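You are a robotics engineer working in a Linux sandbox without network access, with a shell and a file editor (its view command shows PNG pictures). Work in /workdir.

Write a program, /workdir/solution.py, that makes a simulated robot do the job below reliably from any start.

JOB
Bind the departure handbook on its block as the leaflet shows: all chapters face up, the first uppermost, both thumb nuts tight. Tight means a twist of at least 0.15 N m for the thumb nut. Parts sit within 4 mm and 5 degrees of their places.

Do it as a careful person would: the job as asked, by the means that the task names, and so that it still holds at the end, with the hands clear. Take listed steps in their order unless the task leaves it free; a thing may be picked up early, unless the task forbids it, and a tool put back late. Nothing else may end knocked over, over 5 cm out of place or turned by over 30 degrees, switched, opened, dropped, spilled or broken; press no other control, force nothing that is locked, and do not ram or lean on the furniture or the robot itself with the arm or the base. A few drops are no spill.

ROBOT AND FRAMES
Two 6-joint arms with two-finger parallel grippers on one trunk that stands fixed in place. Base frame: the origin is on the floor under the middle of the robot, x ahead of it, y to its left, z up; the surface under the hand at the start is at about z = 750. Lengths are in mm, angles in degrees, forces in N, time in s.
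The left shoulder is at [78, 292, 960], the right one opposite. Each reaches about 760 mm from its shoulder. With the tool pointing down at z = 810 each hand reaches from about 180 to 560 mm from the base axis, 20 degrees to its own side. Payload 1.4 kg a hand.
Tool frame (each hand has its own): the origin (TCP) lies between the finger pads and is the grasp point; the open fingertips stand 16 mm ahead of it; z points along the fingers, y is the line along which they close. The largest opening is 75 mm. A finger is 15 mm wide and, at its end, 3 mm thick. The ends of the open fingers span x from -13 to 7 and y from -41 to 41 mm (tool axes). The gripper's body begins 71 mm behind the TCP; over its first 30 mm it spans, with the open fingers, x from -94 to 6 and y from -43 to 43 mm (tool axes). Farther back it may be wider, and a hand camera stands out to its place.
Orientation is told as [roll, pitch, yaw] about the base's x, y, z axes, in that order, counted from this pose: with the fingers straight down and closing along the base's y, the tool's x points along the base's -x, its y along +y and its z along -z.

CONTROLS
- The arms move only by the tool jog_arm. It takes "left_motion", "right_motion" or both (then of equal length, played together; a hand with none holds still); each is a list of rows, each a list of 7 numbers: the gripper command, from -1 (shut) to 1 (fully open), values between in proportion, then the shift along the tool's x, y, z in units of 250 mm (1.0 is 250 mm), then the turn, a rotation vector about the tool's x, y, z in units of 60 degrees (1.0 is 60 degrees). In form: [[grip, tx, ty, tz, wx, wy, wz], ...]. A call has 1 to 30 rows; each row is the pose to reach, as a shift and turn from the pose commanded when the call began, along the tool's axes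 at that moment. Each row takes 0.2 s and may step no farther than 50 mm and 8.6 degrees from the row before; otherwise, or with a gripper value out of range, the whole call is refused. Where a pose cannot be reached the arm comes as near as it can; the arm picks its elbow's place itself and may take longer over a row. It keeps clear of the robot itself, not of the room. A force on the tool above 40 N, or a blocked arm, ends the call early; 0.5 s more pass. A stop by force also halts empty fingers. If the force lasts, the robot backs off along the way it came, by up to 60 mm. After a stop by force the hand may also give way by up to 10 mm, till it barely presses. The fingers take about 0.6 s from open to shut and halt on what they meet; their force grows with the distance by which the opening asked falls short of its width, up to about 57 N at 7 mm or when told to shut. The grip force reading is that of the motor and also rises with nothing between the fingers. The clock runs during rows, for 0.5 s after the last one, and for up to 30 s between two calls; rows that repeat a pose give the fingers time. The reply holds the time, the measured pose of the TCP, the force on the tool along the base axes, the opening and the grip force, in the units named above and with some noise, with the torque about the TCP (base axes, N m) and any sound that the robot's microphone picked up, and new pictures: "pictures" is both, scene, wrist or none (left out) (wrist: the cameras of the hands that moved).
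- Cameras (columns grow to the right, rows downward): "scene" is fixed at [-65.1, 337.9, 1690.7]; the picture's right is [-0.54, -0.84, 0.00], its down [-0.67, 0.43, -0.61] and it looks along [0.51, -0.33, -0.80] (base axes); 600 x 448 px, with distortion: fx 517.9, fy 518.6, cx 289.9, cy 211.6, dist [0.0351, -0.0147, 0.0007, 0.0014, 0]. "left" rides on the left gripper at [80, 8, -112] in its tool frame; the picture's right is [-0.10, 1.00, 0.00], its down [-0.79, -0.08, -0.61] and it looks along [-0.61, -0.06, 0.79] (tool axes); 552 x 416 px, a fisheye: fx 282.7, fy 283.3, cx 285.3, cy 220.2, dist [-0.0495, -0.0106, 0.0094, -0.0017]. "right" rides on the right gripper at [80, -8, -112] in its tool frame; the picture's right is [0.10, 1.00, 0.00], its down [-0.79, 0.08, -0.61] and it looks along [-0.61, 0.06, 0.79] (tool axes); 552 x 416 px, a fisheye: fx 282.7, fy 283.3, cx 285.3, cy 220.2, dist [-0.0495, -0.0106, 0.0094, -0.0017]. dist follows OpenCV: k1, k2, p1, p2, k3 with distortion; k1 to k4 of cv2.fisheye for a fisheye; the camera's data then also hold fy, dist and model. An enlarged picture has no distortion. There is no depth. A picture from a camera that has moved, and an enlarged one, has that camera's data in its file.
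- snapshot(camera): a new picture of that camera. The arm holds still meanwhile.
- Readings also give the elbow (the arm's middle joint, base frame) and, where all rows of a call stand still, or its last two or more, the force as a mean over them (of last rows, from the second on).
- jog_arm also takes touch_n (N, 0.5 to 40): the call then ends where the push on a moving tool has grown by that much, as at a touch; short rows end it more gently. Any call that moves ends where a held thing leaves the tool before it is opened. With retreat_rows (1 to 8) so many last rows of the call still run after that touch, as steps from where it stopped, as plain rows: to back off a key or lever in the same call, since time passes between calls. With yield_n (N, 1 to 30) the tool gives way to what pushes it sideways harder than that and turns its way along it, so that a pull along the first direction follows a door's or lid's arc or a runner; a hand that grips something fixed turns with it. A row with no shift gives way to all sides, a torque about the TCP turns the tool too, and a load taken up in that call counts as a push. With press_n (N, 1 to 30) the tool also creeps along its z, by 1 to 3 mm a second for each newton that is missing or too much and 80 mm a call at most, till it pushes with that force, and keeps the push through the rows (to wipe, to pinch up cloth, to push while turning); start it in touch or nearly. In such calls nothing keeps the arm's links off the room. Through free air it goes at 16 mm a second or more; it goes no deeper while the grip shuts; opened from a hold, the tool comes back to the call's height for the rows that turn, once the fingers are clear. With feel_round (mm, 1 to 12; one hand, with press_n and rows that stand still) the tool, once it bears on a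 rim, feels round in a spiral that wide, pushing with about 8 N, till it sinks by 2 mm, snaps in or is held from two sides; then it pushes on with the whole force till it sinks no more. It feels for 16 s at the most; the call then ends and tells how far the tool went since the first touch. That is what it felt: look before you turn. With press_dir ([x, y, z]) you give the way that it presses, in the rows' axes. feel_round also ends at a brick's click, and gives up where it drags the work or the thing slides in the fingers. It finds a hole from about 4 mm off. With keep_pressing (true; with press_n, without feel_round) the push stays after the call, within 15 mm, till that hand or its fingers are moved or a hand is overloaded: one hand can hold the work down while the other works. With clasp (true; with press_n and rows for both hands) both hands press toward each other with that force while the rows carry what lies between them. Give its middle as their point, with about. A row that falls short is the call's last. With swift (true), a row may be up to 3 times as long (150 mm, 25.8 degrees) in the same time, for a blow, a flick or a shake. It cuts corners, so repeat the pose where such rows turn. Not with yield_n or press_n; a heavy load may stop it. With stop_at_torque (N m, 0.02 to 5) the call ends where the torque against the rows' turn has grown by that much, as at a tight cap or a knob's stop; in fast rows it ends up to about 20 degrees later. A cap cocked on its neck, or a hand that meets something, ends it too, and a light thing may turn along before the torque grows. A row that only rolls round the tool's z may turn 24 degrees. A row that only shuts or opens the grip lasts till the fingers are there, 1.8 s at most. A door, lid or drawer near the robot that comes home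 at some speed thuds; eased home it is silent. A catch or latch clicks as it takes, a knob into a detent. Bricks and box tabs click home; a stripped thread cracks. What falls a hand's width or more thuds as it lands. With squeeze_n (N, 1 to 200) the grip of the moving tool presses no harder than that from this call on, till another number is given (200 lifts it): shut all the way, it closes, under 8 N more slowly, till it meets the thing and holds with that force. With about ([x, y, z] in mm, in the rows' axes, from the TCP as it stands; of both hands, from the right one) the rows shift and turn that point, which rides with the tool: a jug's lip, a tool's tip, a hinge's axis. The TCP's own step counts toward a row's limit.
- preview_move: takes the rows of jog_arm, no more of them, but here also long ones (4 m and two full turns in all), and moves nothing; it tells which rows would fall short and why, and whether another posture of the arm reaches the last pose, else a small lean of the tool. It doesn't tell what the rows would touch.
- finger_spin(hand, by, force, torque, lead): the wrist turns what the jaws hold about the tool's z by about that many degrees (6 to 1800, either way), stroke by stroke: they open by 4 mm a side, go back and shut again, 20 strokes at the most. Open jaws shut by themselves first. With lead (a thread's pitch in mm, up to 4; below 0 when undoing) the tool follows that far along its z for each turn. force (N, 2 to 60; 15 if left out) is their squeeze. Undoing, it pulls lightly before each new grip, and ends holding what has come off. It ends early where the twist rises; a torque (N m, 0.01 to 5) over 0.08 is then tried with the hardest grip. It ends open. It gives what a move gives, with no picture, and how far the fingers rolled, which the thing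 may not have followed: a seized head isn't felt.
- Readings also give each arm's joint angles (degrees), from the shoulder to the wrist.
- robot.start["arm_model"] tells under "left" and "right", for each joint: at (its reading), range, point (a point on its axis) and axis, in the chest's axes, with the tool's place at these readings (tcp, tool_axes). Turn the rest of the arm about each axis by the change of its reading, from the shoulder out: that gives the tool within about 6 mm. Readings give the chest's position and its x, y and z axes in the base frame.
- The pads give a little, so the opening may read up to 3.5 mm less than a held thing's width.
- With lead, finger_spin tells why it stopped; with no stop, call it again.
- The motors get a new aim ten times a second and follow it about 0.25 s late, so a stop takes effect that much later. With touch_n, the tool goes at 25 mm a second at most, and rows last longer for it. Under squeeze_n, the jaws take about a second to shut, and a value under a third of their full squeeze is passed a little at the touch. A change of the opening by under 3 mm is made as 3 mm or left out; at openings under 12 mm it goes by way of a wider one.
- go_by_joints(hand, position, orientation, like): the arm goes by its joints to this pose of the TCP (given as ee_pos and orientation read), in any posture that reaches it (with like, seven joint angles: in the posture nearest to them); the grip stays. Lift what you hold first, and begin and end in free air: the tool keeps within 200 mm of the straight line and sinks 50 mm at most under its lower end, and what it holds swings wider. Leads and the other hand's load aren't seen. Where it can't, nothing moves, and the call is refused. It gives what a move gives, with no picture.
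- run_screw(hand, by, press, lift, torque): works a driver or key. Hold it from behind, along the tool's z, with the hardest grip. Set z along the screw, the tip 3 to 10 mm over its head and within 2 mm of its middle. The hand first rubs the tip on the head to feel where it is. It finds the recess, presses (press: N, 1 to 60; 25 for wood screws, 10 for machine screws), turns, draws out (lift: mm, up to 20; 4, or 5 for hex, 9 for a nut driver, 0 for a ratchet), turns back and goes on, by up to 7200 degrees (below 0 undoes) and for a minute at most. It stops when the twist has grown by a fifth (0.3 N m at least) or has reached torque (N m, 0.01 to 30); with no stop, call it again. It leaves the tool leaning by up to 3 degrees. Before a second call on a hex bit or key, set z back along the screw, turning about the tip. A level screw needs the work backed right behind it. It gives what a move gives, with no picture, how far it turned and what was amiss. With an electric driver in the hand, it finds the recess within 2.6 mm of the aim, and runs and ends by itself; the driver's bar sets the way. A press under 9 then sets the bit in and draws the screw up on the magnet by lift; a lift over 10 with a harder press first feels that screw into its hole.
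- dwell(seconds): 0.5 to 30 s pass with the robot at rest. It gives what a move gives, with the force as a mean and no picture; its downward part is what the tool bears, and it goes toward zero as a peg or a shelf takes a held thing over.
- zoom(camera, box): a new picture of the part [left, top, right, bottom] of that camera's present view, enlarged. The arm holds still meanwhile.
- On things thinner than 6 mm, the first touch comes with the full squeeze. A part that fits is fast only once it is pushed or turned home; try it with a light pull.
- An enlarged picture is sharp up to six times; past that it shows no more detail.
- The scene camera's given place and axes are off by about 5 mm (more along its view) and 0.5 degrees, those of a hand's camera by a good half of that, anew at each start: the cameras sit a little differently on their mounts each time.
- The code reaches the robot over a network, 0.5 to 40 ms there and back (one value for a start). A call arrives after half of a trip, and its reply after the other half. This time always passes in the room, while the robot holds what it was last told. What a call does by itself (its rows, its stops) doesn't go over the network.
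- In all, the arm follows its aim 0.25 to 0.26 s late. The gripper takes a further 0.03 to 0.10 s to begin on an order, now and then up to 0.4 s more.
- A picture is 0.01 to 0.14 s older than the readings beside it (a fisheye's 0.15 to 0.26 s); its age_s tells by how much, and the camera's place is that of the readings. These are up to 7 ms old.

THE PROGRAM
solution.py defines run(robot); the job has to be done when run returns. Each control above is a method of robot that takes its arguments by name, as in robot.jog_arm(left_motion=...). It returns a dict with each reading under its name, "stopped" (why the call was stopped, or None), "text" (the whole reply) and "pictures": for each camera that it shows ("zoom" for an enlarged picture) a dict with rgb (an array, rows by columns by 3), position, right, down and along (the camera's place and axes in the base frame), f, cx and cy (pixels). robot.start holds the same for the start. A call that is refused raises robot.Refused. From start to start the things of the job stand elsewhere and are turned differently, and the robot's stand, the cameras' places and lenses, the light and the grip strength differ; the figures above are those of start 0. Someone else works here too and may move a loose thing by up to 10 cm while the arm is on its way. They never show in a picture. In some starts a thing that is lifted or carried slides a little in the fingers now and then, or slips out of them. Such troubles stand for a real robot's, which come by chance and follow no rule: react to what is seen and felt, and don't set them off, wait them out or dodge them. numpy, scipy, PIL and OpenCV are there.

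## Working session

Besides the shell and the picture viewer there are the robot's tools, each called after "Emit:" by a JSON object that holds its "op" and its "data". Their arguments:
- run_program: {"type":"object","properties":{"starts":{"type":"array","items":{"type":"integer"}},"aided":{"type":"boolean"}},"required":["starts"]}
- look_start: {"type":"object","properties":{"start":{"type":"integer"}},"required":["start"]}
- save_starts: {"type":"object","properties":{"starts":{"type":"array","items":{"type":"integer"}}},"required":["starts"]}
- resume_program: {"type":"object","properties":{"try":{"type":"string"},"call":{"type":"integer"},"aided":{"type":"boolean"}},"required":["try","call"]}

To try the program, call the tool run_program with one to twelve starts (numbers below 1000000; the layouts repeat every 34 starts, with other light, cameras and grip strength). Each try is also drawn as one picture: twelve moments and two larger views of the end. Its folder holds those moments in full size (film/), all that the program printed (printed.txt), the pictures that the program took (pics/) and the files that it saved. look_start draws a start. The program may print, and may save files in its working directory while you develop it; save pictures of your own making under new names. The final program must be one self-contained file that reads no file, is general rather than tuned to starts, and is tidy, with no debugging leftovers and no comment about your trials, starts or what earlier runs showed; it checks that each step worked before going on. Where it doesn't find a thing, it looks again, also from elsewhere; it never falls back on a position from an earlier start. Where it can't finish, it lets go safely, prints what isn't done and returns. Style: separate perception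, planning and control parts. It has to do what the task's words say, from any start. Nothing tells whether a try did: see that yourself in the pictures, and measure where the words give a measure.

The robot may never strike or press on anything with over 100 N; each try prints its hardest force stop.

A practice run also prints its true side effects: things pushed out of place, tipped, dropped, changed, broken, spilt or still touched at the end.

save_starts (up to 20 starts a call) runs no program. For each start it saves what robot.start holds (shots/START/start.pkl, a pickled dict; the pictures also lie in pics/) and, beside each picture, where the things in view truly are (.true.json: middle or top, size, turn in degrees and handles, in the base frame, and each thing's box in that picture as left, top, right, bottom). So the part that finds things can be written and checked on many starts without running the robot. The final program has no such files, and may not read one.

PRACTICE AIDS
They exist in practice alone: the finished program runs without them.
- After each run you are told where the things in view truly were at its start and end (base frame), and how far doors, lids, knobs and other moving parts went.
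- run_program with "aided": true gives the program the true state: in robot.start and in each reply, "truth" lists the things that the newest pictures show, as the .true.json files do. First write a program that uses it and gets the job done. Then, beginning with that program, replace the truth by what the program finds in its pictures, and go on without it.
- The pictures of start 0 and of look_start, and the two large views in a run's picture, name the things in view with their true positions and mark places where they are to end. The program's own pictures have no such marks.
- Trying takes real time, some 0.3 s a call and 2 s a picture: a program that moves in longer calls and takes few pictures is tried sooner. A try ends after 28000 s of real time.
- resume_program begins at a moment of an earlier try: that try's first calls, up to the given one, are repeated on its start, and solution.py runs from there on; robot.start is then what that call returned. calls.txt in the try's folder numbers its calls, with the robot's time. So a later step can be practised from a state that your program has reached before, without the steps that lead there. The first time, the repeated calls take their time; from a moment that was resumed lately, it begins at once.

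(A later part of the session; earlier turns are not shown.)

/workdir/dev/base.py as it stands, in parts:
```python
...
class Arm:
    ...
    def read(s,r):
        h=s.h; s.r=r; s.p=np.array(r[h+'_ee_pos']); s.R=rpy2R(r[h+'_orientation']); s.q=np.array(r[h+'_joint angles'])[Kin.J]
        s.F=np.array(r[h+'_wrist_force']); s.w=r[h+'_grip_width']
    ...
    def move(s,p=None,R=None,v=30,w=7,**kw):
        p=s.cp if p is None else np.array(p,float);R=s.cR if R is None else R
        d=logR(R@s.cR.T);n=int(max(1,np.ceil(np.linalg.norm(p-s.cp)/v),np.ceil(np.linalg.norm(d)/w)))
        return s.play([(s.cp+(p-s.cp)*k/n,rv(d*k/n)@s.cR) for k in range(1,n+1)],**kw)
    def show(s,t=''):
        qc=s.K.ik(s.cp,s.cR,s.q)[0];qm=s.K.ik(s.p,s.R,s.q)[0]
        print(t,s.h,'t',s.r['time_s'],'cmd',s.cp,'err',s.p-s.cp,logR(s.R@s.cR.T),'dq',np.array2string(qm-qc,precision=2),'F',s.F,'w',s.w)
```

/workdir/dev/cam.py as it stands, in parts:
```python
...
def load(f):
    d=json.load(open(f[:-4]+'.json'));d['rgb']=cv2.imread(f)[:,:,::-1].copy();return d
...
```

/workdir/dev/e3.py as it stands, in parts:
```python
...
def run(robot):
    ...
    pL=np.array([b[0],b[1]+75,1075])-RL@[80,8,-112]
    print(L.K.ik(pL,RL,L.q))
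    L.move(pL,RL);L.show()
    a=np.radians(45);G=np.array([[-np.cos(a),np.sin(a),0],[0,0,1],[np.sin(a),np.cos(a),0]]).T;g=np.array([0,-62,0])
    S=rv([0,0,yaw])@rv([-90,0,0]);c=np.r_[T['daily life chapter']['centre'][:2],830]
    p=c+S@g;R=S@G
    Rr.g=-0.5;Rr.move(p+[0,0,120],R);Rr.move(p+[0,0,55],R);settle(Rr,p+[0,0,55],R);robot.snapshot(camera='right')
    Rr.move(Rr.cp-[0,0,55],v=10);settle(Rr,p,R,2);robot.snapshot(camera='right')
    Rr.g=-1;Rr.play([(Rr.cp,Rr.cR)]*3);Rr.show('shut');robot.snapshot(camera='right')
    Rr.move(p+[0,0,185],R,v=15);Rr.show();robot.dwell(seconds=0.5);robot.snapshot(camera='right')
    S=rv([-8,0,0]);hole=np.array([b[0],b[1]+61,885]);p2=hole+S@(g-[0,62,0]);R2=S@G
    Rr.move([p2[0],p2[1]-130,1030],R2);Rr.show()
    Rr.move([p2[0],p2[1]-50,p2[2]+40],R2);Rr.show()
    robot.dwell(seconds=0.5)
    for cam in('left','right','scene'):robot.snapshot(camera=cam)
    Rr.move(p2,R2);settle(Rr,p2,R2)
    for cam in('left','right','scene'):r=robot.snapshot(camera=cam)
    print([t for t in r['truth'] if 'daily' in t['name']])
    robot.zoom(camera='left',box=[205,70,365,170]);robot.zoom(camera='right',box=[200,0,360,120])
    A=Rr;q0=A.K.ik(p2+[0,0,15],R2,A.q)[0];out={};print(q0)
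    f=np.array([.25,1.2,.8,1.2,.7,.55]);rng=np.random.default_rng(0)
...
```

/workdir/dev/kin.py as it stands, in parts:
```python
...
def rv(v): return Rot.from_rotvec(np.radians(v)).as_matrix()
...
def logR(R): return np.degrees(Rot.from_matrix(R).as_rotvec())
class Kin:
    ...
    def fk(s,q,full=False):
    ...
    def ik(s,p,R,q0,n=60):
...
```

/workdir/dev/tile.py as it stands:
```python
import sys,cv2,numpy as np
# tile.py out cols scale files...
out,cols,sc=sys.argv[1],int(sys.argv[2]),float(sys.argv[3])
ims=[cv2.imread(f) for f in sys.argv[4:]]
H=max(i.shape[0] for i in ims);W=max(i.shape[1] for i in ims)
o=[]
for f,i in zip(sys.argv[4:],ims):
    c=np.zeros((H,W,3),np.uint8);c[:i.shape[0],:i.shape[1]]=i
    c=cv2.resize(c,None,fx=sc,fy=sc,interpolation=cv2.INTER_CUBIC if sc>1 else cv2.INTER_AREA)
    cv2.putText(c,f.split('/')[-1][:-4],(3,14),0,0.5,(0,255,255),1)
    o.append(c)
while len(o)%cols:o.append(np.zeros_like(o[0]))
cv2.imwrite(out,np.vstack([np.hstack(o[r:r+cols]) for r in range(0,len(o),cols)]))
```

View /workdir/out/b.png

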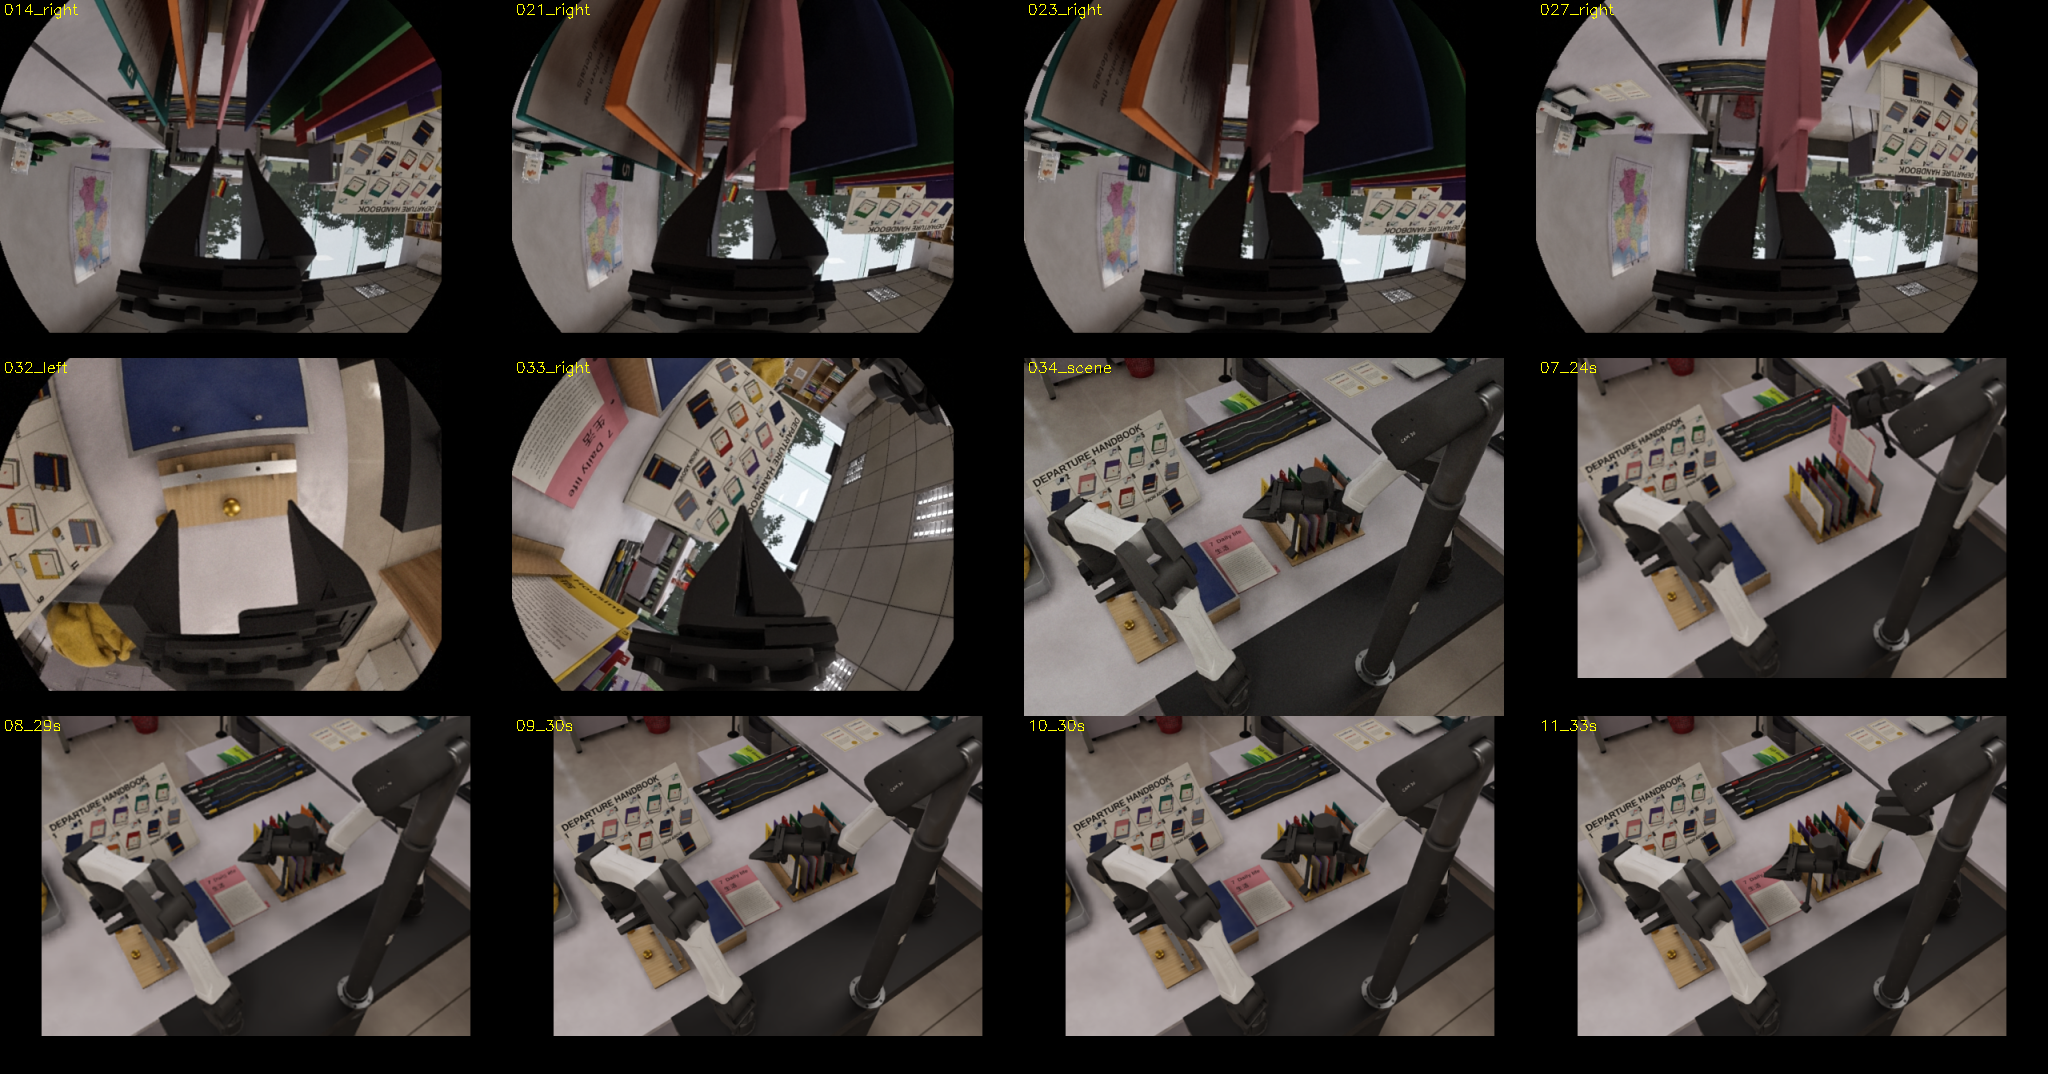

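```bash
cd /workdir; python3 - <<'E'
s=open('dev/e3.py').read()
s=s.replace("""    Rr.move([p2[0],p2[1]-130,1030],R2);Rr.show()
""","""    pa,Ra=Rr.cp.copy(),Rr.cR.copy()
    for k in range(1,7):
        r=Rr.move(pa+(np.array([p2[0],p2[1]-130,1030])-pa)*k/6,rv(logR(R2@Ra.T)*k/6)@Ra,v=15,w=4);Rr.show(r['right_gripper_force'])
        if r['stopped']:return
        if k in(3,6):r=robot.zoom(camera='right',box=[240,150,350,250])
""").replace("Rr.show('shut')","Rr.show('shut %s'%Rr.r['right_gripper_force'])")
open('dev/e3.py','w').write(s)
E
cat dev/kin.py dev/base.py dev/e3.py > solution.py
```

```text
(no output)
```

Emit:
{"op": "run_program", "data": {"starts": [5,4], "aided": true}}

```text
start 5: the program ran to its end; ended at 184 s after 144 calls; force stops 0; side effects: book chapter is still touched; picture: runs/007_start5/film.png
truly, at the start (base frame, mm): daily life chapter middle [429.0, -237.0, 835.0], turned 127.0 degrees; enrolment chapter middle [440.0, -118.0, 835.0], turned 116.0 degrees; insurance chapter middle [424.0, -297.0, 835.0], turned 101.0 degrees; bank chapter middle [435.0, -177.0, 835.0], turned 85.0 degrees; housing chapter middle [443.0, -88.0, 835.0], turned 68.0 degrees; flight chapter middle [427.0, -267.0, 835.0], turned 54.0 degrees; visa chapter middle [437.0, -148.0, 835.0], turned 43.0 degrees; front cover middle [432.0, -207.0, 830.0], turned 85.0 degrees; clamping strip middle [404.0, 349.0, 772.0], turned -90.0 degrees; thumb nut middle [513.0, 412.0, 762.0], turned 11.0 degrees; thumb nut middle [406.0, 403.0, 765.0], turned 69.0 degrees; back cover middle [408.0, 219.0, 835.0], turned -90.0 degrees; binding block middle [408.0, 220.0, 782.0], turned -90.0 degrees; chapter sorter middle [433.0, -193.0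, 778.0], turned -95.0 degrees; fastener board middle [404.0, 374.0, 760.0], turned -90.0 degrees
truly, at the end (base frame, mm): daily life chapter middle [387.0, 223.0, 893.0], turned -85.0 degrees; enrolment chapter middle [440.0, -118.0, 835.0], turned 89.0 degrees; insurance chapter middle [424.0, -297.0, 835.0], turned 87.0 degrees; bank chapter middle [435.0, -177.0, 835.0], turned 86.0 degrees; housing chapter middle [443.0, -88.0, 835.0], turned 85.0 degrees; flight chapter middle [427.0, -267.0, 835.0], turned 83.0 degrees; visa chapter middle [437.0, -148.0, 835.0], turned 82.0 degrees; front cover middle [432.0, -207.0, 830.0], turned 86.0 degrees; clamping strip middle [404.0, 349.0, 772.0], turned -90.0 degrees; thumb nut middle [513.0, 412.0, 762.0], turned 11.0 degrees; thumb nut middle [406.0, 403.0, 765.0], turned 69.0 degrees; back cover middle [408.0, 219.0, 835.0], turned -90.0 degrees; binding block middle [408.0, 220.0, 782.0], turned -90.0 degrees; fastener board middle [404.0, 374.0, 760.0], turned -90.0 degrees; leaflet middle [754.0, 252.0, 883.0], turned -79.0 degrees; chapter sorter middle [433.0, -193.0, 778.0], turned -95.0 degrees
. ] [-0.1  0.2 -0.3]
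shut 51.3 right t 20.2 cmd [ 429.6 -235.8  886.4] err [-2.3 -2.8  3.5] [-0.2  0.1 -0.5] dq [-0.22 -0.97  0.02  1.08  0.3   0.1 ] F [-2.1 -0.6  2.1] w 3.5
 right t 23.3 cmd [ 429. -237. 1077.] err [ 1.4 -2.4 -7.1] [-0.1 -0.1 -1.3] dq [-0.12 -0.04  1.7  -1.54  0.86  0.79] F [-3.2 -0.2 -5.1] w 3.5
50.7 right t 25.7 cmd [ 425.5 -192.8 1069.2] err [ -2.6  -9.6 -11.6] [-2.9  3.  -0.4] dq [-0.52  1.58 -0.78  2.77  1.4  -1.46] F [5.7 0.6 1.8] w 3.5
50.7 right t 27.1 cmd [ 422.  -148.6 1061.3] err [ -2.7  -9.5 -15.1] [-3.5  3.  -0.4] dq [-0.34  1.5  -0.54  3.03  1.67 -1.72] F [6.8 0.3 3.4] w 3.5
51.3 right t 28.4 cmd [ 418.5 -104.4 1053.5] err [  0.   -8.9 -18. ] [-3.8  2.9 -0.5] dq [-0.4   1.81 -0.79  3.29  1.59 -1.98] F [5.9 1.2 1.6] w 3.5
51.3 right t 29.7 cmd [ 415.   -60.2 1045.7] err [  0.8  -8.6 -11.9] [-3.5  1.6 -0.7] dq [-0.5   0.62 -0.91  3.68  1.33 -2.22] F [ 3.3 -0.3  2.5] w 3.5
51.3 right t 31.1 cmd [ 411.5  -16.  1037.8] err [ 1.6 -8.1 -7.7] [-3.2  1.1 -1.1] dq [-0.53 -0.57 -0.72  4.19  1.21 -2.07] F [ 0.4 -1.5  3.2] w 3.5
50.7 right t 32.4 cmd [ 408.    28.2 1030. ] err [ -2.2  -2.4 -11. ] [-3.3  1.3  1. ] dq [-0.43 -0.64 -0.38  4.39 -1.12 -2.18] F [ 2.1 -1.6  3.2] w 3.5
 right t 33.8 cmd [408.  108.2 942.3] err [ -8.8  -8.3 -23.6] [-4.6  2.7  1.4] dq [-0.49 -0.71  1.95  3.94 -1.72 -1.66] F [-4.1 -4.7  2.4] w 3.5
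settled [-0.4 -0.1 -2.1] [-0.3  0.3 -0.1]
[{'name': 'daily life chapter', 'centre': [395.0, 222.0, 904.0], 'size': [159.0, 210.0, 4.0], 'yaw': -86.0, 'tilt': 9, 'foot_top_z': [883.0, 925.0]}]
[ 50.   41.7 119.2 -65.2  95.2  84.8]
p1 [ -0.27   0.24   0.85   1.25  -0.27  -0.87  -0.3    0.21   0.88   1.19  -0.37  -0.85  -1.55  -4.8  -13.82  -1.55  -4.93 -13.43] 
   [0.16 0.13 0.36 0.35 0.2  0.1  0.15 0.12 0.35 0.31 0.21 0.1  0.89 1.45 1.8  0.78 1.45 1.81]
p4 [ -0.26   0.42   0.61   1.49  -0.3   -0.93  -0.3    0.37   0.64   1.49  -0.41  -0.89  -1.27  -4.2  -15.06  -1.23  -4.35 -14.65] 
   [0.09 0.13 0.12 0.22 0.18 0.15 0.09 0.14 0.11 0.2  0.15 0.16 0.21 0.69 1.67 0.2  0.66 1.68]
m1 [  0.16   1.08   0.48   1.78   0.23  -0.22   0.19   1.13   0.44   1.83   0.29  -0.23  -3.38  -2.65 -21.27  -3.42  -2.48 -21.63] 
   [0.14 0.16 0.2  0.26 0.12 0.08 0.13 0.18 0.19 0.3  0.11 0.08 1.05 0.97 1.55 0.99 0.92 1.53]
m4 [  0.15   1.22   0.28   1.84   0.23  -0.24   0.21   1.24   0.25   1.93   0.33  -0.23  -2.9   -2.17 -21.49  -3.06  -1.95 -21.9 ] 
   [0.08 0.1  0.12 0.19 0.14 0.08 0.06 0.11 0.12 0.21 0.1  0.1  0.51 0.55 1.18 0.45 0.52 1.18]

start 4: the program ran to its end; ended at 183 s after 144 calls; force stops 0; side effects: book chapter is still touched; picture: runs/007_start4/film.png
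truly, at the start (base frame, mm): daily life chapter middle [496.0, -294.0, 835.0], turned 146.0 degrees; enrolment chapter middle [466.0, -178.0, 835.0], turned 135.0 degrees; insurance chapter middle [510.0, -353.0, 835.0], turned 121.0 degrees; bank chapter middle [481.0, -236.0, 835.0], turned 104.0 degrees; housing chapter middle [459.0, -149.0, 835.0], turned 88.0 degrees; flight chapter middle [503.0, -324.0, 835.0], turned 74.0 degrees; visa chapter middle [473.0, -207.0, 835.0], turned 63.0 degrees; front cover middle [488.0, -265.0, 830.0], turned 104.0 degrees; clamping strip middle [475.0, 330.0, 772.0], turned -85.0 degrees; thumb nut middle [473.0, 397.0, 765.0], turned -16.0 degrees; thumb nut middle [368.0, 406.0, 763.0], turned 46.0 degrees; back cover middle [458.0, 169.0, 835.0], turned -90.0 degrees; binding block middle [458.0, 170.0, 782.0], turned -90.0 degrees; fastener board middle [473.0, 354.0, 760.0], turned -85.0 degrees; chapter sorter middle [485.0, -251.0, 778.0], turned -76.0 degrees
truly, at the end (base frame, mm): daily life chapter middle [467.0, 153.0, 874.0], turned -93.0 degrees; enrolment chapter middle [466.0, -178.0, 835.0], turned 109.0 degrees; insurance chapter middle [510.0, -353.0, 835.0], turned 106.0 degrees; bank chapter middle [481.0, -236.0, 835.0], turned 104.0 degrees; housing chapter middle [459.0, -149.0, 835.0], turned 101.0 degrees; flight chapter middle [503.0, -324.0, 835.0], turned 99.0 degrees; visa chapter middle [474.0, -208.0, 835.0], turned 98.0 degrees; front cover middle [488.0, -265.0, 830.0], turned 104.0 degrees; clamping strip middle [475.0, 330.0, 772.0], turned -85.0 degrees; thumb nut middle [473.0, 397.0, 765.0], turned -16.0 degrees; thumb nut middle [368.0, 406.0, 763.0], turned 46.0 degrees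; back cover middle [459.0, 170.0, 835.0], turned -90.0 degrees; binding block middle [458.0, 170.0, 782.0], turned -90.0 degrees; fastener board middle [473.0, 354.0, 760.0], turned -85.0 degrees; leaflet middle [825.0, 211.0, 883.0], turned -75.0 degrees; chapter sorter middle [485.0, -251.0, 778.0], turned -76.0 degrees
.   0.2 -0.1]
shut 52.8 right t 20.3 cmd [ 493.4 -288.4  881.2] err [ 2.8 -5.5  8.4] [-1.6 -0.6 -0.2] dq [-0.17 -0.73 -1.13  1.45  1.14 -1.1 ] F [ 2.6 -0.3  4.1] w 3.5
 right t 23.6 cmd [ 496. -294. 1077.] err [  3.2  -1.5 -12.5] [-0.4  0.6  0.2] dq [-0.07  0.73  1.67 -1.71  0.14 -0.55] F [-3.2  1.  -6.8] w 3.4
53.1 right t 26.0 cmd [ 489.7 -248.6 1069.2] err [ -1.9  -8.5 -16.7] [-2.3  3.5 -0.5] dq [-0.32  2.1  -0.89  2.75  1.79 -1.51] F [ 9.2 -1.4  3.9] w 3.4
53.0 right t 27.5 cmd [ 483.3 -203.3 1061.3] err [  0.3  -7.6 -15.9] [-2.   3.  -0.6] dq [-0.42  2.03 -0.91  2.53  1.4  -1.34] F [ 8.6 -0.7  3. ] w 3.4
52.8 right t 28.8 cmd [ 477.  -157.9 1053.5] err [  1.1  -7.9 -19.2] [-2.8  3.4 -0.7] dq [-0.34  2.23 -1.24  3.59  1.79 -1.93] F [10.2 -1.   1.8] w 3.4
53.1 right t 30.2 cmd [ 470.7 -112.5 1045.7] err [  1.4  -5.8 -19.7] [-2.9  3.2 -0.7] dq [-0.23  1.85 -1.06  3.88  1.46 -2.05] F [7.8 0.2 0.1] w 3.4
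52.8 right t 31.5 cmd [ 464.3  -67.2 1037.8] err [-3.  -2.4 -1.8] [-2.   0.8  0.7] dq [-0.21 -0.74 -1.02  4.11 -0.35 -2.13] F [ 0.2 -0.4  3.4] w 3.4
53.1 right t 32.9 cmd [ 458.   -21.8 1030. ] err [-3.4  0.3 -4.9] [-2.3  1.1  1.4] dq [-0.16 -0.79 -0.77  4.23 -1.3  -1.98] F [ 0.  -1.5  4. ] w 3.4
 right t 34.2 cmd [458.   58.2 942.3] err [-11.3  -6.9 -19.5] [-3.5  3.4  1.6] dq [-0.51 -1.22  2.05  4.24 -1.97 -1.34] F [-6.2 -4.9  2.3] w 3.4
settled [ 0.2 -0.4  0.1] [-0.1  0.1 -0.1]
[{'name': 'daily life chapter', 'centre': [471.0, 151.0, 881.0], 'size': [159.0, 210.0, 4.0], 'yaw': -93.0, 'tilt': 10, 'foot_top_z': [861.0, 900.0]}]
[ 40.   41.7 119.1 -65.2  85.3  83.9]
p1 [ -0.03   0.46   0.64   1.36  -0.1   -0.58  -0.09   0.38   0.68   1.32  -0.19  -0.62  -3.1   -2.63 -14.52  -2.96  -2.96 -13.87] 
   [0.1  0.16 0.21 0.22 0.15 0.14 0.1  0.16 0.23 0.18 0.11 0.12 0.82 1.   2.55 0.79 1.03 2.56]
p4 [ -0.11   0.42   0.68   1.2   -0.2   -0.63  -0.15   0.32   0.69   1.23  -0.25  -0.67  -2.79  -3.12 -13.73  -2.61  -3.32 -13.  ] 
   [0.09 0.15 0.13 0.2  0.09 0.14 0.1  0.17 0.15 0.2  0.06 0.11 0.72 0.74 1.58 0.72 0.81 1.62]
m1 [  0.1    1.17  -0.     1.37   0.35  -0.14   0.16   1.24  -0.02   1.41   0.4   -0.09  -1.21  -1.05 -16.88  -1.49  -0.72 -17.53] 
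   [0.12 0.16 0.13 0.3  0.15 0.15 0.1  0.16 0.13 0.3  0.13 0.15 0.84 0.86 1.92 0.76 0.72 1.91]
m4 [  0.05   1.1   -0.24   1.7    0.36  -0.22   0.13   1.17  -0.24   1.71   0.43  -0.17  -0.15  -0.87 -16.1   -0.58  -0.48 -16.78] 
   [0.12 0.14 0.16 0.26 0.16 0.14 0.09 0.15 0.15 0.26 0.13 0.14 0.97 0.6  1.23 0.78 0.51 1.3 ]
```

```bash
cd /workdir; ls runs/007_start5/pics/*.png | tr '\n' ' '; python3 dev/tile.py out/b.png 4 0.8 $(ls runs/007_start5/pics/*.png | tail -10) $(ls runs/007_start4/pics/*.png | tail -2)
```

```text
runs/007_start5/pics/000_left.png runs/007_start5/pics/000_right.png runs/007_start5/pics/000_scene.png runs/007_start5/pics/014_right.png runs/007_start5/pics/021_right.png runs/007_start5/pics/023_right.png runs/007_start5/pics/027_right.png runs/007_start5/pics/032_zoom.png runs/007_start5/pics/036_zoom.png runs/007_start5/pics/040_left.png runs/007_start5/pics/041_right.png runs/007_start5/pics/042_scene.png runs/007_start5/pics/051_left.png runs/007_start5/pics/052_right.png runs/007_start5/pics/053_scene.png runs/007_start5/pics/054_zoom.png runs/007_start5/pics/055_zoom.png 
```

View /workdir/out/b.png

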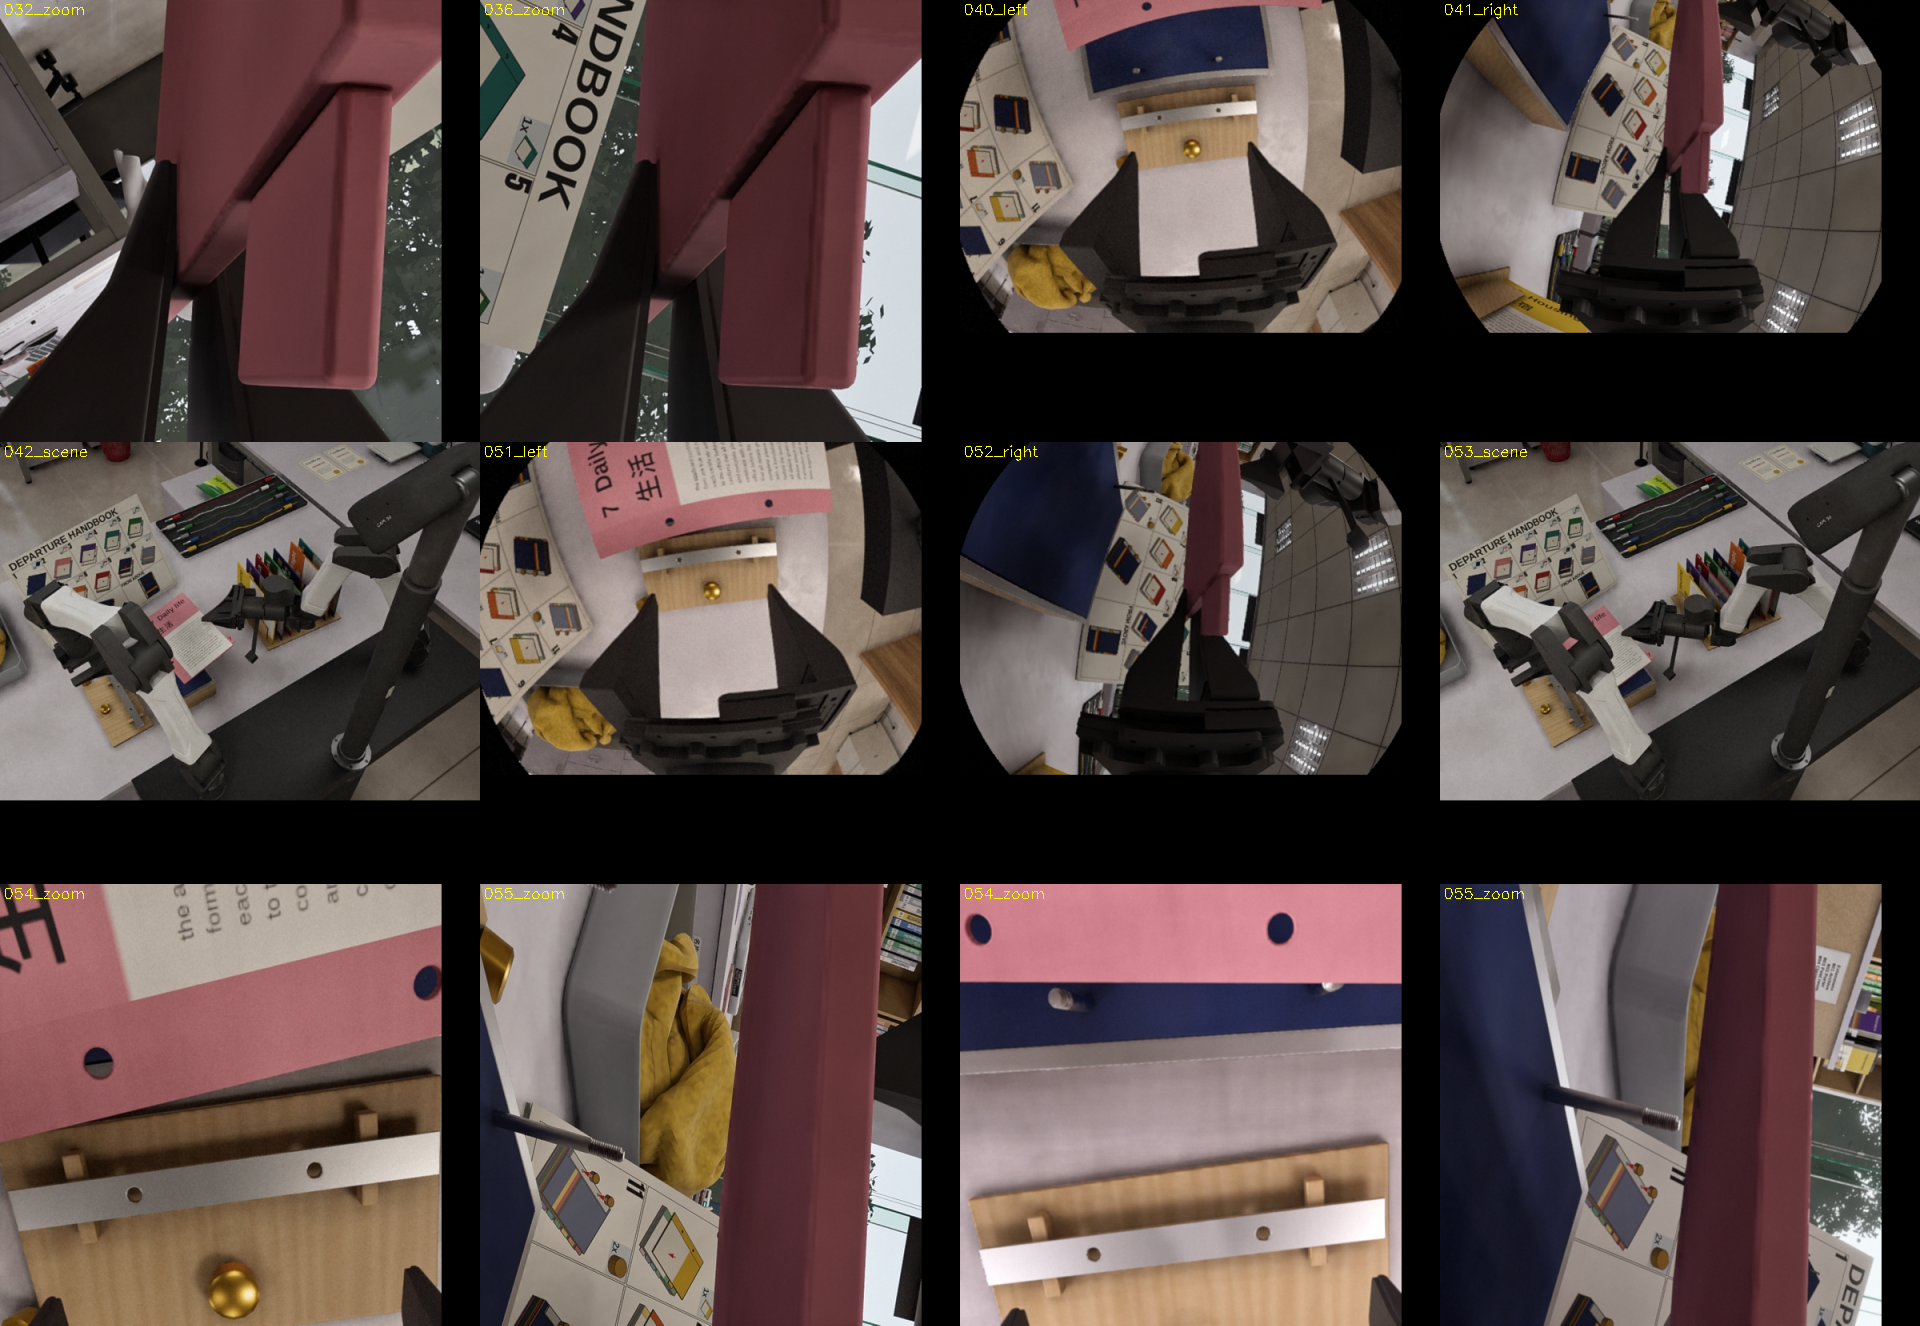

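```bash
cd /workdir
cat > dev/reach.py <<'E'
import pickle,sys,json;sys.path.insert(0,'dev')
from kin import *
np.set_printoptions(precision=0,suppress=True,linewidth=220)
s=pickle.load(open('shots/0/start.pkl','rb'));K=Kin(s,'right')
LAY=[]
for i in range(34):
    T={}
    for c in('scene','left','right'):
        for t in json.load(open(f'shots/{i}/pics/000_{c}.true.json'))['things']:T[t['name']]=t
    LAY.append((T['binding block']['centre'],T['chapter sorter']['centre'],T['chapter sorter']['yaw']+90))
def clear(q,so,yaw):
    p,R,P,A=K.fk(q,True)
    pts=[(P[2]+(P[3]-P[2])*t,r) for t,r in((0,58),(.25,42),(.5,36),(.75,40),(1,47))]+[(P[4]+A[4]*((P[5]-P[4])@A[4]),40)]+[(P[1]+(P[2]-P[1])*t,40) for t in(.5,.75)]
    d=[]
    for c,r in pts:
        l=rv([0,0,-yaw])@(c-np.r_[so[:2],832]);d.append(np.linalg.norm(np.maximum(np.abs(l)-[105,108,78],0))-r)
    return min(d)
for z in(870,845):
  for ad,u0 in((20,0),(30,0),(30,-30),(37,0),(37,-20),(45,0),(45,-20),(52,0)):
    a=np.radians(ad);G=np.array([[-np.cos(a),np.sin(a),0],[0,0,1],[np.sin(a),np.cos(a),0]]).T
    C=[];Q=[]
    for b,so,yaw in LAY:
        q,e=K.ik(np.array([b[0]+u0,b[1]-62,z]),rv([-8,0,0])@G,[40,50,100,-60,70,85]);C.append(clear(q,so,yaw));Q.append(q[3]-e)
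    print(z,ad,u0,'clear',np.sort(C)[:8],np.argsort(C)[:4],'J4',np.sort(Q)[:5],np.argsort(Q)[:3])
E
python3 dev/reach.py
```

```text
Traceback (most recent call last):
  File "/workdir/dev/reach.py", line 10, in <module>
    LAY.append((T['binding block']['centre'],T['chapter sorter']['centre'],T['chapter sorter']['yaw']+90))
                ~^^^^^^^^^^^^^^^^^
KeyError: 'binding block'
```

```bash
cd /workdir; sed -i "s/T\['binding block'\]\['centre'\]/T['back cover']['centre']/" dev/reach.py; python3 dev/reach.py; python3 - <<'E'
import json,numpy as np
for i in range(34):
    T={};N={}
    for c in('scene','left','right'):
        for t in json.load(open(f'shots/{i}/pics/000_{c}.true.json'))['things']:
            T[t['name']]=t
            if t['name']=='thumb nut':N[tuple(int(v) for v in t['centre'])]=1
    b=np.array(T['back cover']['centre'][:2]).astype(int);st=T['clamping strip'];a=np.radians(st['yaw']+90);M=np.array([[np.cos(a),np.sin(a)],[-np.sin(a),np.cos(a)]])
    print(i,b,'strip',(st['centre'][:2]-b).astype(int),int(st['yaw']+90),'nuts',[(n,'blk',int(n[1]-b[1]),'st',(M@(np.array(n[:2])-st['centre'][:2])).astype(int).tolist()) for n in N],[(k,T[k]['centre'],T[k]['size'],T[k]['yaw']) for k in T if k=='leaflet'])
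E
```

```text
870 20 0 clear [-31. -27. -19. -18. -18. -16. -16. -14.] [ 5  1 30 18] J4 [-74. -72. -72. -72. -72.] [15  3 27]
870 30 0 clear [-27. -19. -18. -14. -14. -13. -11. -10.] [ 1 21 30  2] J4 [-82. -78. -78. -78. -78.] [15  3 27]
870 30 -30 clear [-17. -14. -14. -11. -11.  -9.  -6.  -5.] [ 2 21 32 30] J4 [-88. -83. -83. -83. -83.] [15  3 27]
870 37 0 clear [-13. -13. -11. -10.  -7.  -7.  -1.  -0.] [ 1 21 30  2] J4 [-87. -82. -82. -82. -82.] [15  3 27]
870 37 -20 clear [-12.  -8.  -4.  -2.  -1.   1.   1.   2.] [ 2 32 21  7] J4 [-100.  -85.  -85.  -85.  -85.] [15  3 27]
870 45 0 clear [-2.  1.  3.  6.  6.  7. 10. 11.] [ 2 32 21  7] J4 [-105.  -86.  -86.  -86.  -86.] [15  3 27]
870 45 -20 clear [-2.  7. 14. 15. 16. 18. 19. 21.] [ 2 32  7 21] J4 [-124.  -93.  -93.  -93.  -93.] [15  3 27]
870 52 0 clear [ 7. 15. 20. 21. 24. 24. 24. 25.] [ 2 32 21  7] J4 [-123.  -90.  -90.  -90.  -90.] [15  3 27]
845 20 0 clear [-31. -27. -25. -24. -21. -18. -16. -16.] [ 5  1 21 30] J4 [-78. -76. -76. -76. -76.] [15  3 27]
845 30 0 clear [-27. -19. -18. -16. -14. -14. -13. -11.] [ 1 21 30 20] J4 [-87. -83. -83. -83. -83.] [15  3 27]
845 30 -30 clear [-17. -14. -14. -11. -11.  -9.  -6.  -5.] [ 2 21 32 30] J4 [-109.  -88.  -88.  -88.  -88.] [15  3 27]
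845 37 0 clear [-13. -13. -11. -10.  -7.  -7.  -4.  -1.] [ 1 21 30  2] J4 [-105.  -87.  -87.  -87.  -87.] [15  3 27]
845 37 -20 clear [-12.  -8.  -4.  -2.  -1.   1.   1.   2.] [ 2 32 21  7] J4 [-125.  -98.  -98.  -98.  -98.] [15  3 27]
845 45 0 clear [-4.  1.  3.  6.  6.  7. 10. 11.] [ 2 32 21  7] J4 [-131. -100. -100. -100. -100.] [15  3 27]
845 45 -20 clear [-2.  7. 14. 15. 16. 18. 19. 21.] [ 2 32  7 21] J4 [-154. -117. -117. -117. -117.] [15  3 27]
845 52 0 clear [ 7. 15. 20. 21. 24. 24. 24. 25.] [ 2 32 21  7] J4 [-152. -113. -113. -113. -113.] [15  3 27]
0 [458 269] strip [ 19 141] 4 nuts [((512, 486, 765), 'blk', 217, 'st', [40, 73]), ((564, 477, 765), 'blk', 208, 'st', [91, 60])] []
1 [458 219] strip [  2 150] -9 nuts [((531, 429, 765), 'blk', 210, 'st', [60, 70]), ((563, 478, 757), 'blk', 259, 'st', [84, 123])] []
2 [408 219] strip [ 36 189] -10 nuts [((308, 403, 757), 'blk', 184, 'st', [-133, -28]), ((442, 341, 757), 'blk', 122, 'st', [9, -66])] []
3 [408 119] strip [ 21 155] -5 nuts [((352, 379, 757), 'blk', 260, 'st', [-85, 97]), ((497, 376, 757), 'blk', 257, 'st', [58, 107])] []
4 [458 169] strip [ 17 161] 5 nuts [((473, 397, 765), 'blk', 228, 'st', [3, 66]), ((368, 406, 763), 'blk', 237, 'st', [-99, 85])] []
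5 [408 219] strip [ -4 130] 0 nuts [((513, 412, 762), 'blk', 193, 'st', [109, 63]), ((406, 403, 765), 'blk', 184, 'st', [2, 54])] []
6 [458  69] strip [ 29 161] 1 nuts [((401, 270, 765), 'blk', 201, 'st', [-85, 41]), ((571, 310, 765), 'blk', 241, 'st', [85, 78])] []
7 [408 169] strip [ 33 147] -10 nuts [((371, 430, 757), 'blk', 261, 'st', [-88, 100]), ((461, 428, 757), 'blk', 259, 'st', [0, 113])] []
8 [458  69] strip [-16 131] -1 nuts [((508, 329, 757), 'blk', 260, 'st', [63, 130]), ((398, 266, 765), 'blk', 197, 'st', [-45, 65])] []
9 [408 169] strip [  0 166] 0 nuts [((366, 435, 757), 'blk', 266, 'st', [-42, 100]), ((306, 291, 757), 'blk', 122, 'st', [-102, -44])] []
10 [458  69] strip [  2 176] -6 nuts [((546, 297, 765), 'blk', 228, 'st', [80, 60]), ((403, 330, 765), 'blk', 261, 'st', [-65, 78])] []
11 [458  69] strip [  2 169] 4 nuts [((438, 323, 762), 'blk', 254, 'st', [-16, 86]), ((508, 201, 762), 'blk', 132, 'st', [45, -40])] []
12 [408 219] strip [ 37 174] -10 nuts [((379, 465, 765), 'blk', 246, 'st', [-77, 59]), ((468, 467, 765), 'blk', 248, 'st', [9, 76])] []
13 [458 119] strip [ 56 158] 0 nuts [((551, 323, 765), 'blk', 204, 'st', [37, 46]), ((518, 378, 757), 'blk', 259, 'st', [4, 101])] []
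14 [458 219] strip [-18 176] 1 nuts [((516, 469, 765), 'blk', 250, 'st', [77, 72]), ((555, 341, 757), 'blk', 122, 'st', [114, -55])] []
15 [408  69] strip [  8 192] -12 nuts [((434, 191, 757), 'blk', 122, 'st', [32, -64]), ((504, 284, 765), 'blk', 215, 'st', [81, 40])] []
16 [458 169] strip [ -3 167] -18 nuts [((370, 419, 763), 'blk', 250, 'st', [-106, 52]), ((438, 430, 763), 'blk', 261, 'st', [-45, 84])] []
17 [408 269] strip [-14 181] 9 nuts [((327, 517, 765), 'blk', 248, 'st', [-55, 76]), ((410, 391, 757), 'blk', 122, 'st', [6, -60])] [('leaflet', [707.0, 264.0, 883.0], [420.0, 193.0, 265.0], -93.0)]
18 [508 169] strip [ 64 186] 28 nuts [((453, 350, 762), 'blk', 181, 'st', [-107, 51]), ((605, 416, 765), 'blk', 247, 'st', [57, 38])] []
19 [408 119] strip [ 30 167] 5 nuts [((466, 353, 765), 'blk', 234, 'st', [33, 64]), ((353, 365, 763), 'blk', 246, 'st', [-77, 86])] []
20 [458 269] strip [-20 139] -1 nuts [((389, 474, 765), 'blk', 205, 'st', [-50, 65]), ((484, 495, 762), 'blk', 226, 'st', [44, 87])] []
21 [508 219] strip [ 40 154] 1 nuts [((448, 426, 765), 'blk', 207, 'st', [-99, 54]), ((620, 468, 757), 'blk', 249, 'st', [73, 93])] []
22 [458 169] strip [ -5 155] -3 nuts [((353, 427, 757), 'blk', 258, 'st', [-105, 97]), ((435, 391, 765), 'blk', 222, 'st', [-21, 65])] []
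23 [458 169] strip [ 50 167] 2 nuts [((432, 373, 765), 'blk', 204, 'st', [-74, 39]), ((546, 417, 765), 'blk', 248, 'st', [40, 79])] []
24 [458 119] strip [ 23 200] 3 nuts [((438, 244, 757), 'blk', 125, 'st', [-46, -72]), ((385, 366, 765), 'blk', 247, 'st', [-93, 51])] []
25 [458 119] strip [-14 176] -10 nuts [((483, 364, 765), 'blk', 245, 'st', [26, 74]), ((572, 362, 757), 'blk', 243, 'st', [114, 88])] []
26 [458 219] strip [  7 210] -17 nuts [((498, 340, 757), 'blk', 121, 'st', [57, -75]), ((548, 457, 765), 'blk', 238, 'st', [71, 51])] []
27 [408 119] strip [-13 185] -2 nuts [((346, 340, 765), 'blk', 221, 'st', [-50, 34]), ((320, 243, 757), 'blk', 124, 'st', [-72, -63])] []
28 [408 119] strip [-19 174] -10 nuts [((493, 323, 765), 'blk', 204, 'st', [97, 47]), ((349, 349, 765), 'blk', 230, 'st', [-49, 48])] []
29 [458 169] strip [-10 181] 6 nuts [((568, 291, 757), 'blk', 122, 'st', [113, -71]), ((419, 424, 765), 'blk', 255, 'st', [-21, 76])] []
30 [458 269] strip [  0 166] 0 nuts [((356, 389, 757), 'blk', 120, 'st', [-102, -46]), ((518, 396, 762), 'blk', 127, 'st', [60, -39])] []
31 [508 219] strip [ -6 212] 17 nuts [((471, 342, 757), 'blk', 123, 'st', [-55, -76]), ((424, 342, 757), 'blk', 123, 'st', [-100, -62])] []
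32 [458 169] strip [ 33 192] -33 nuts [((386, 385, 762), 'blk', 216, 'st', [-101, -37]), ((563, 419, 762), 'blk', 250, 'st', [28, 87])] []
33 [508 119] strip [ 41 173] -11 nuts [((549, 332, 765), 'blk', 213, 'st', [-7, 39]), ((623, 367, 762), 'blk', 248, 'st', [58, 87])] []
```

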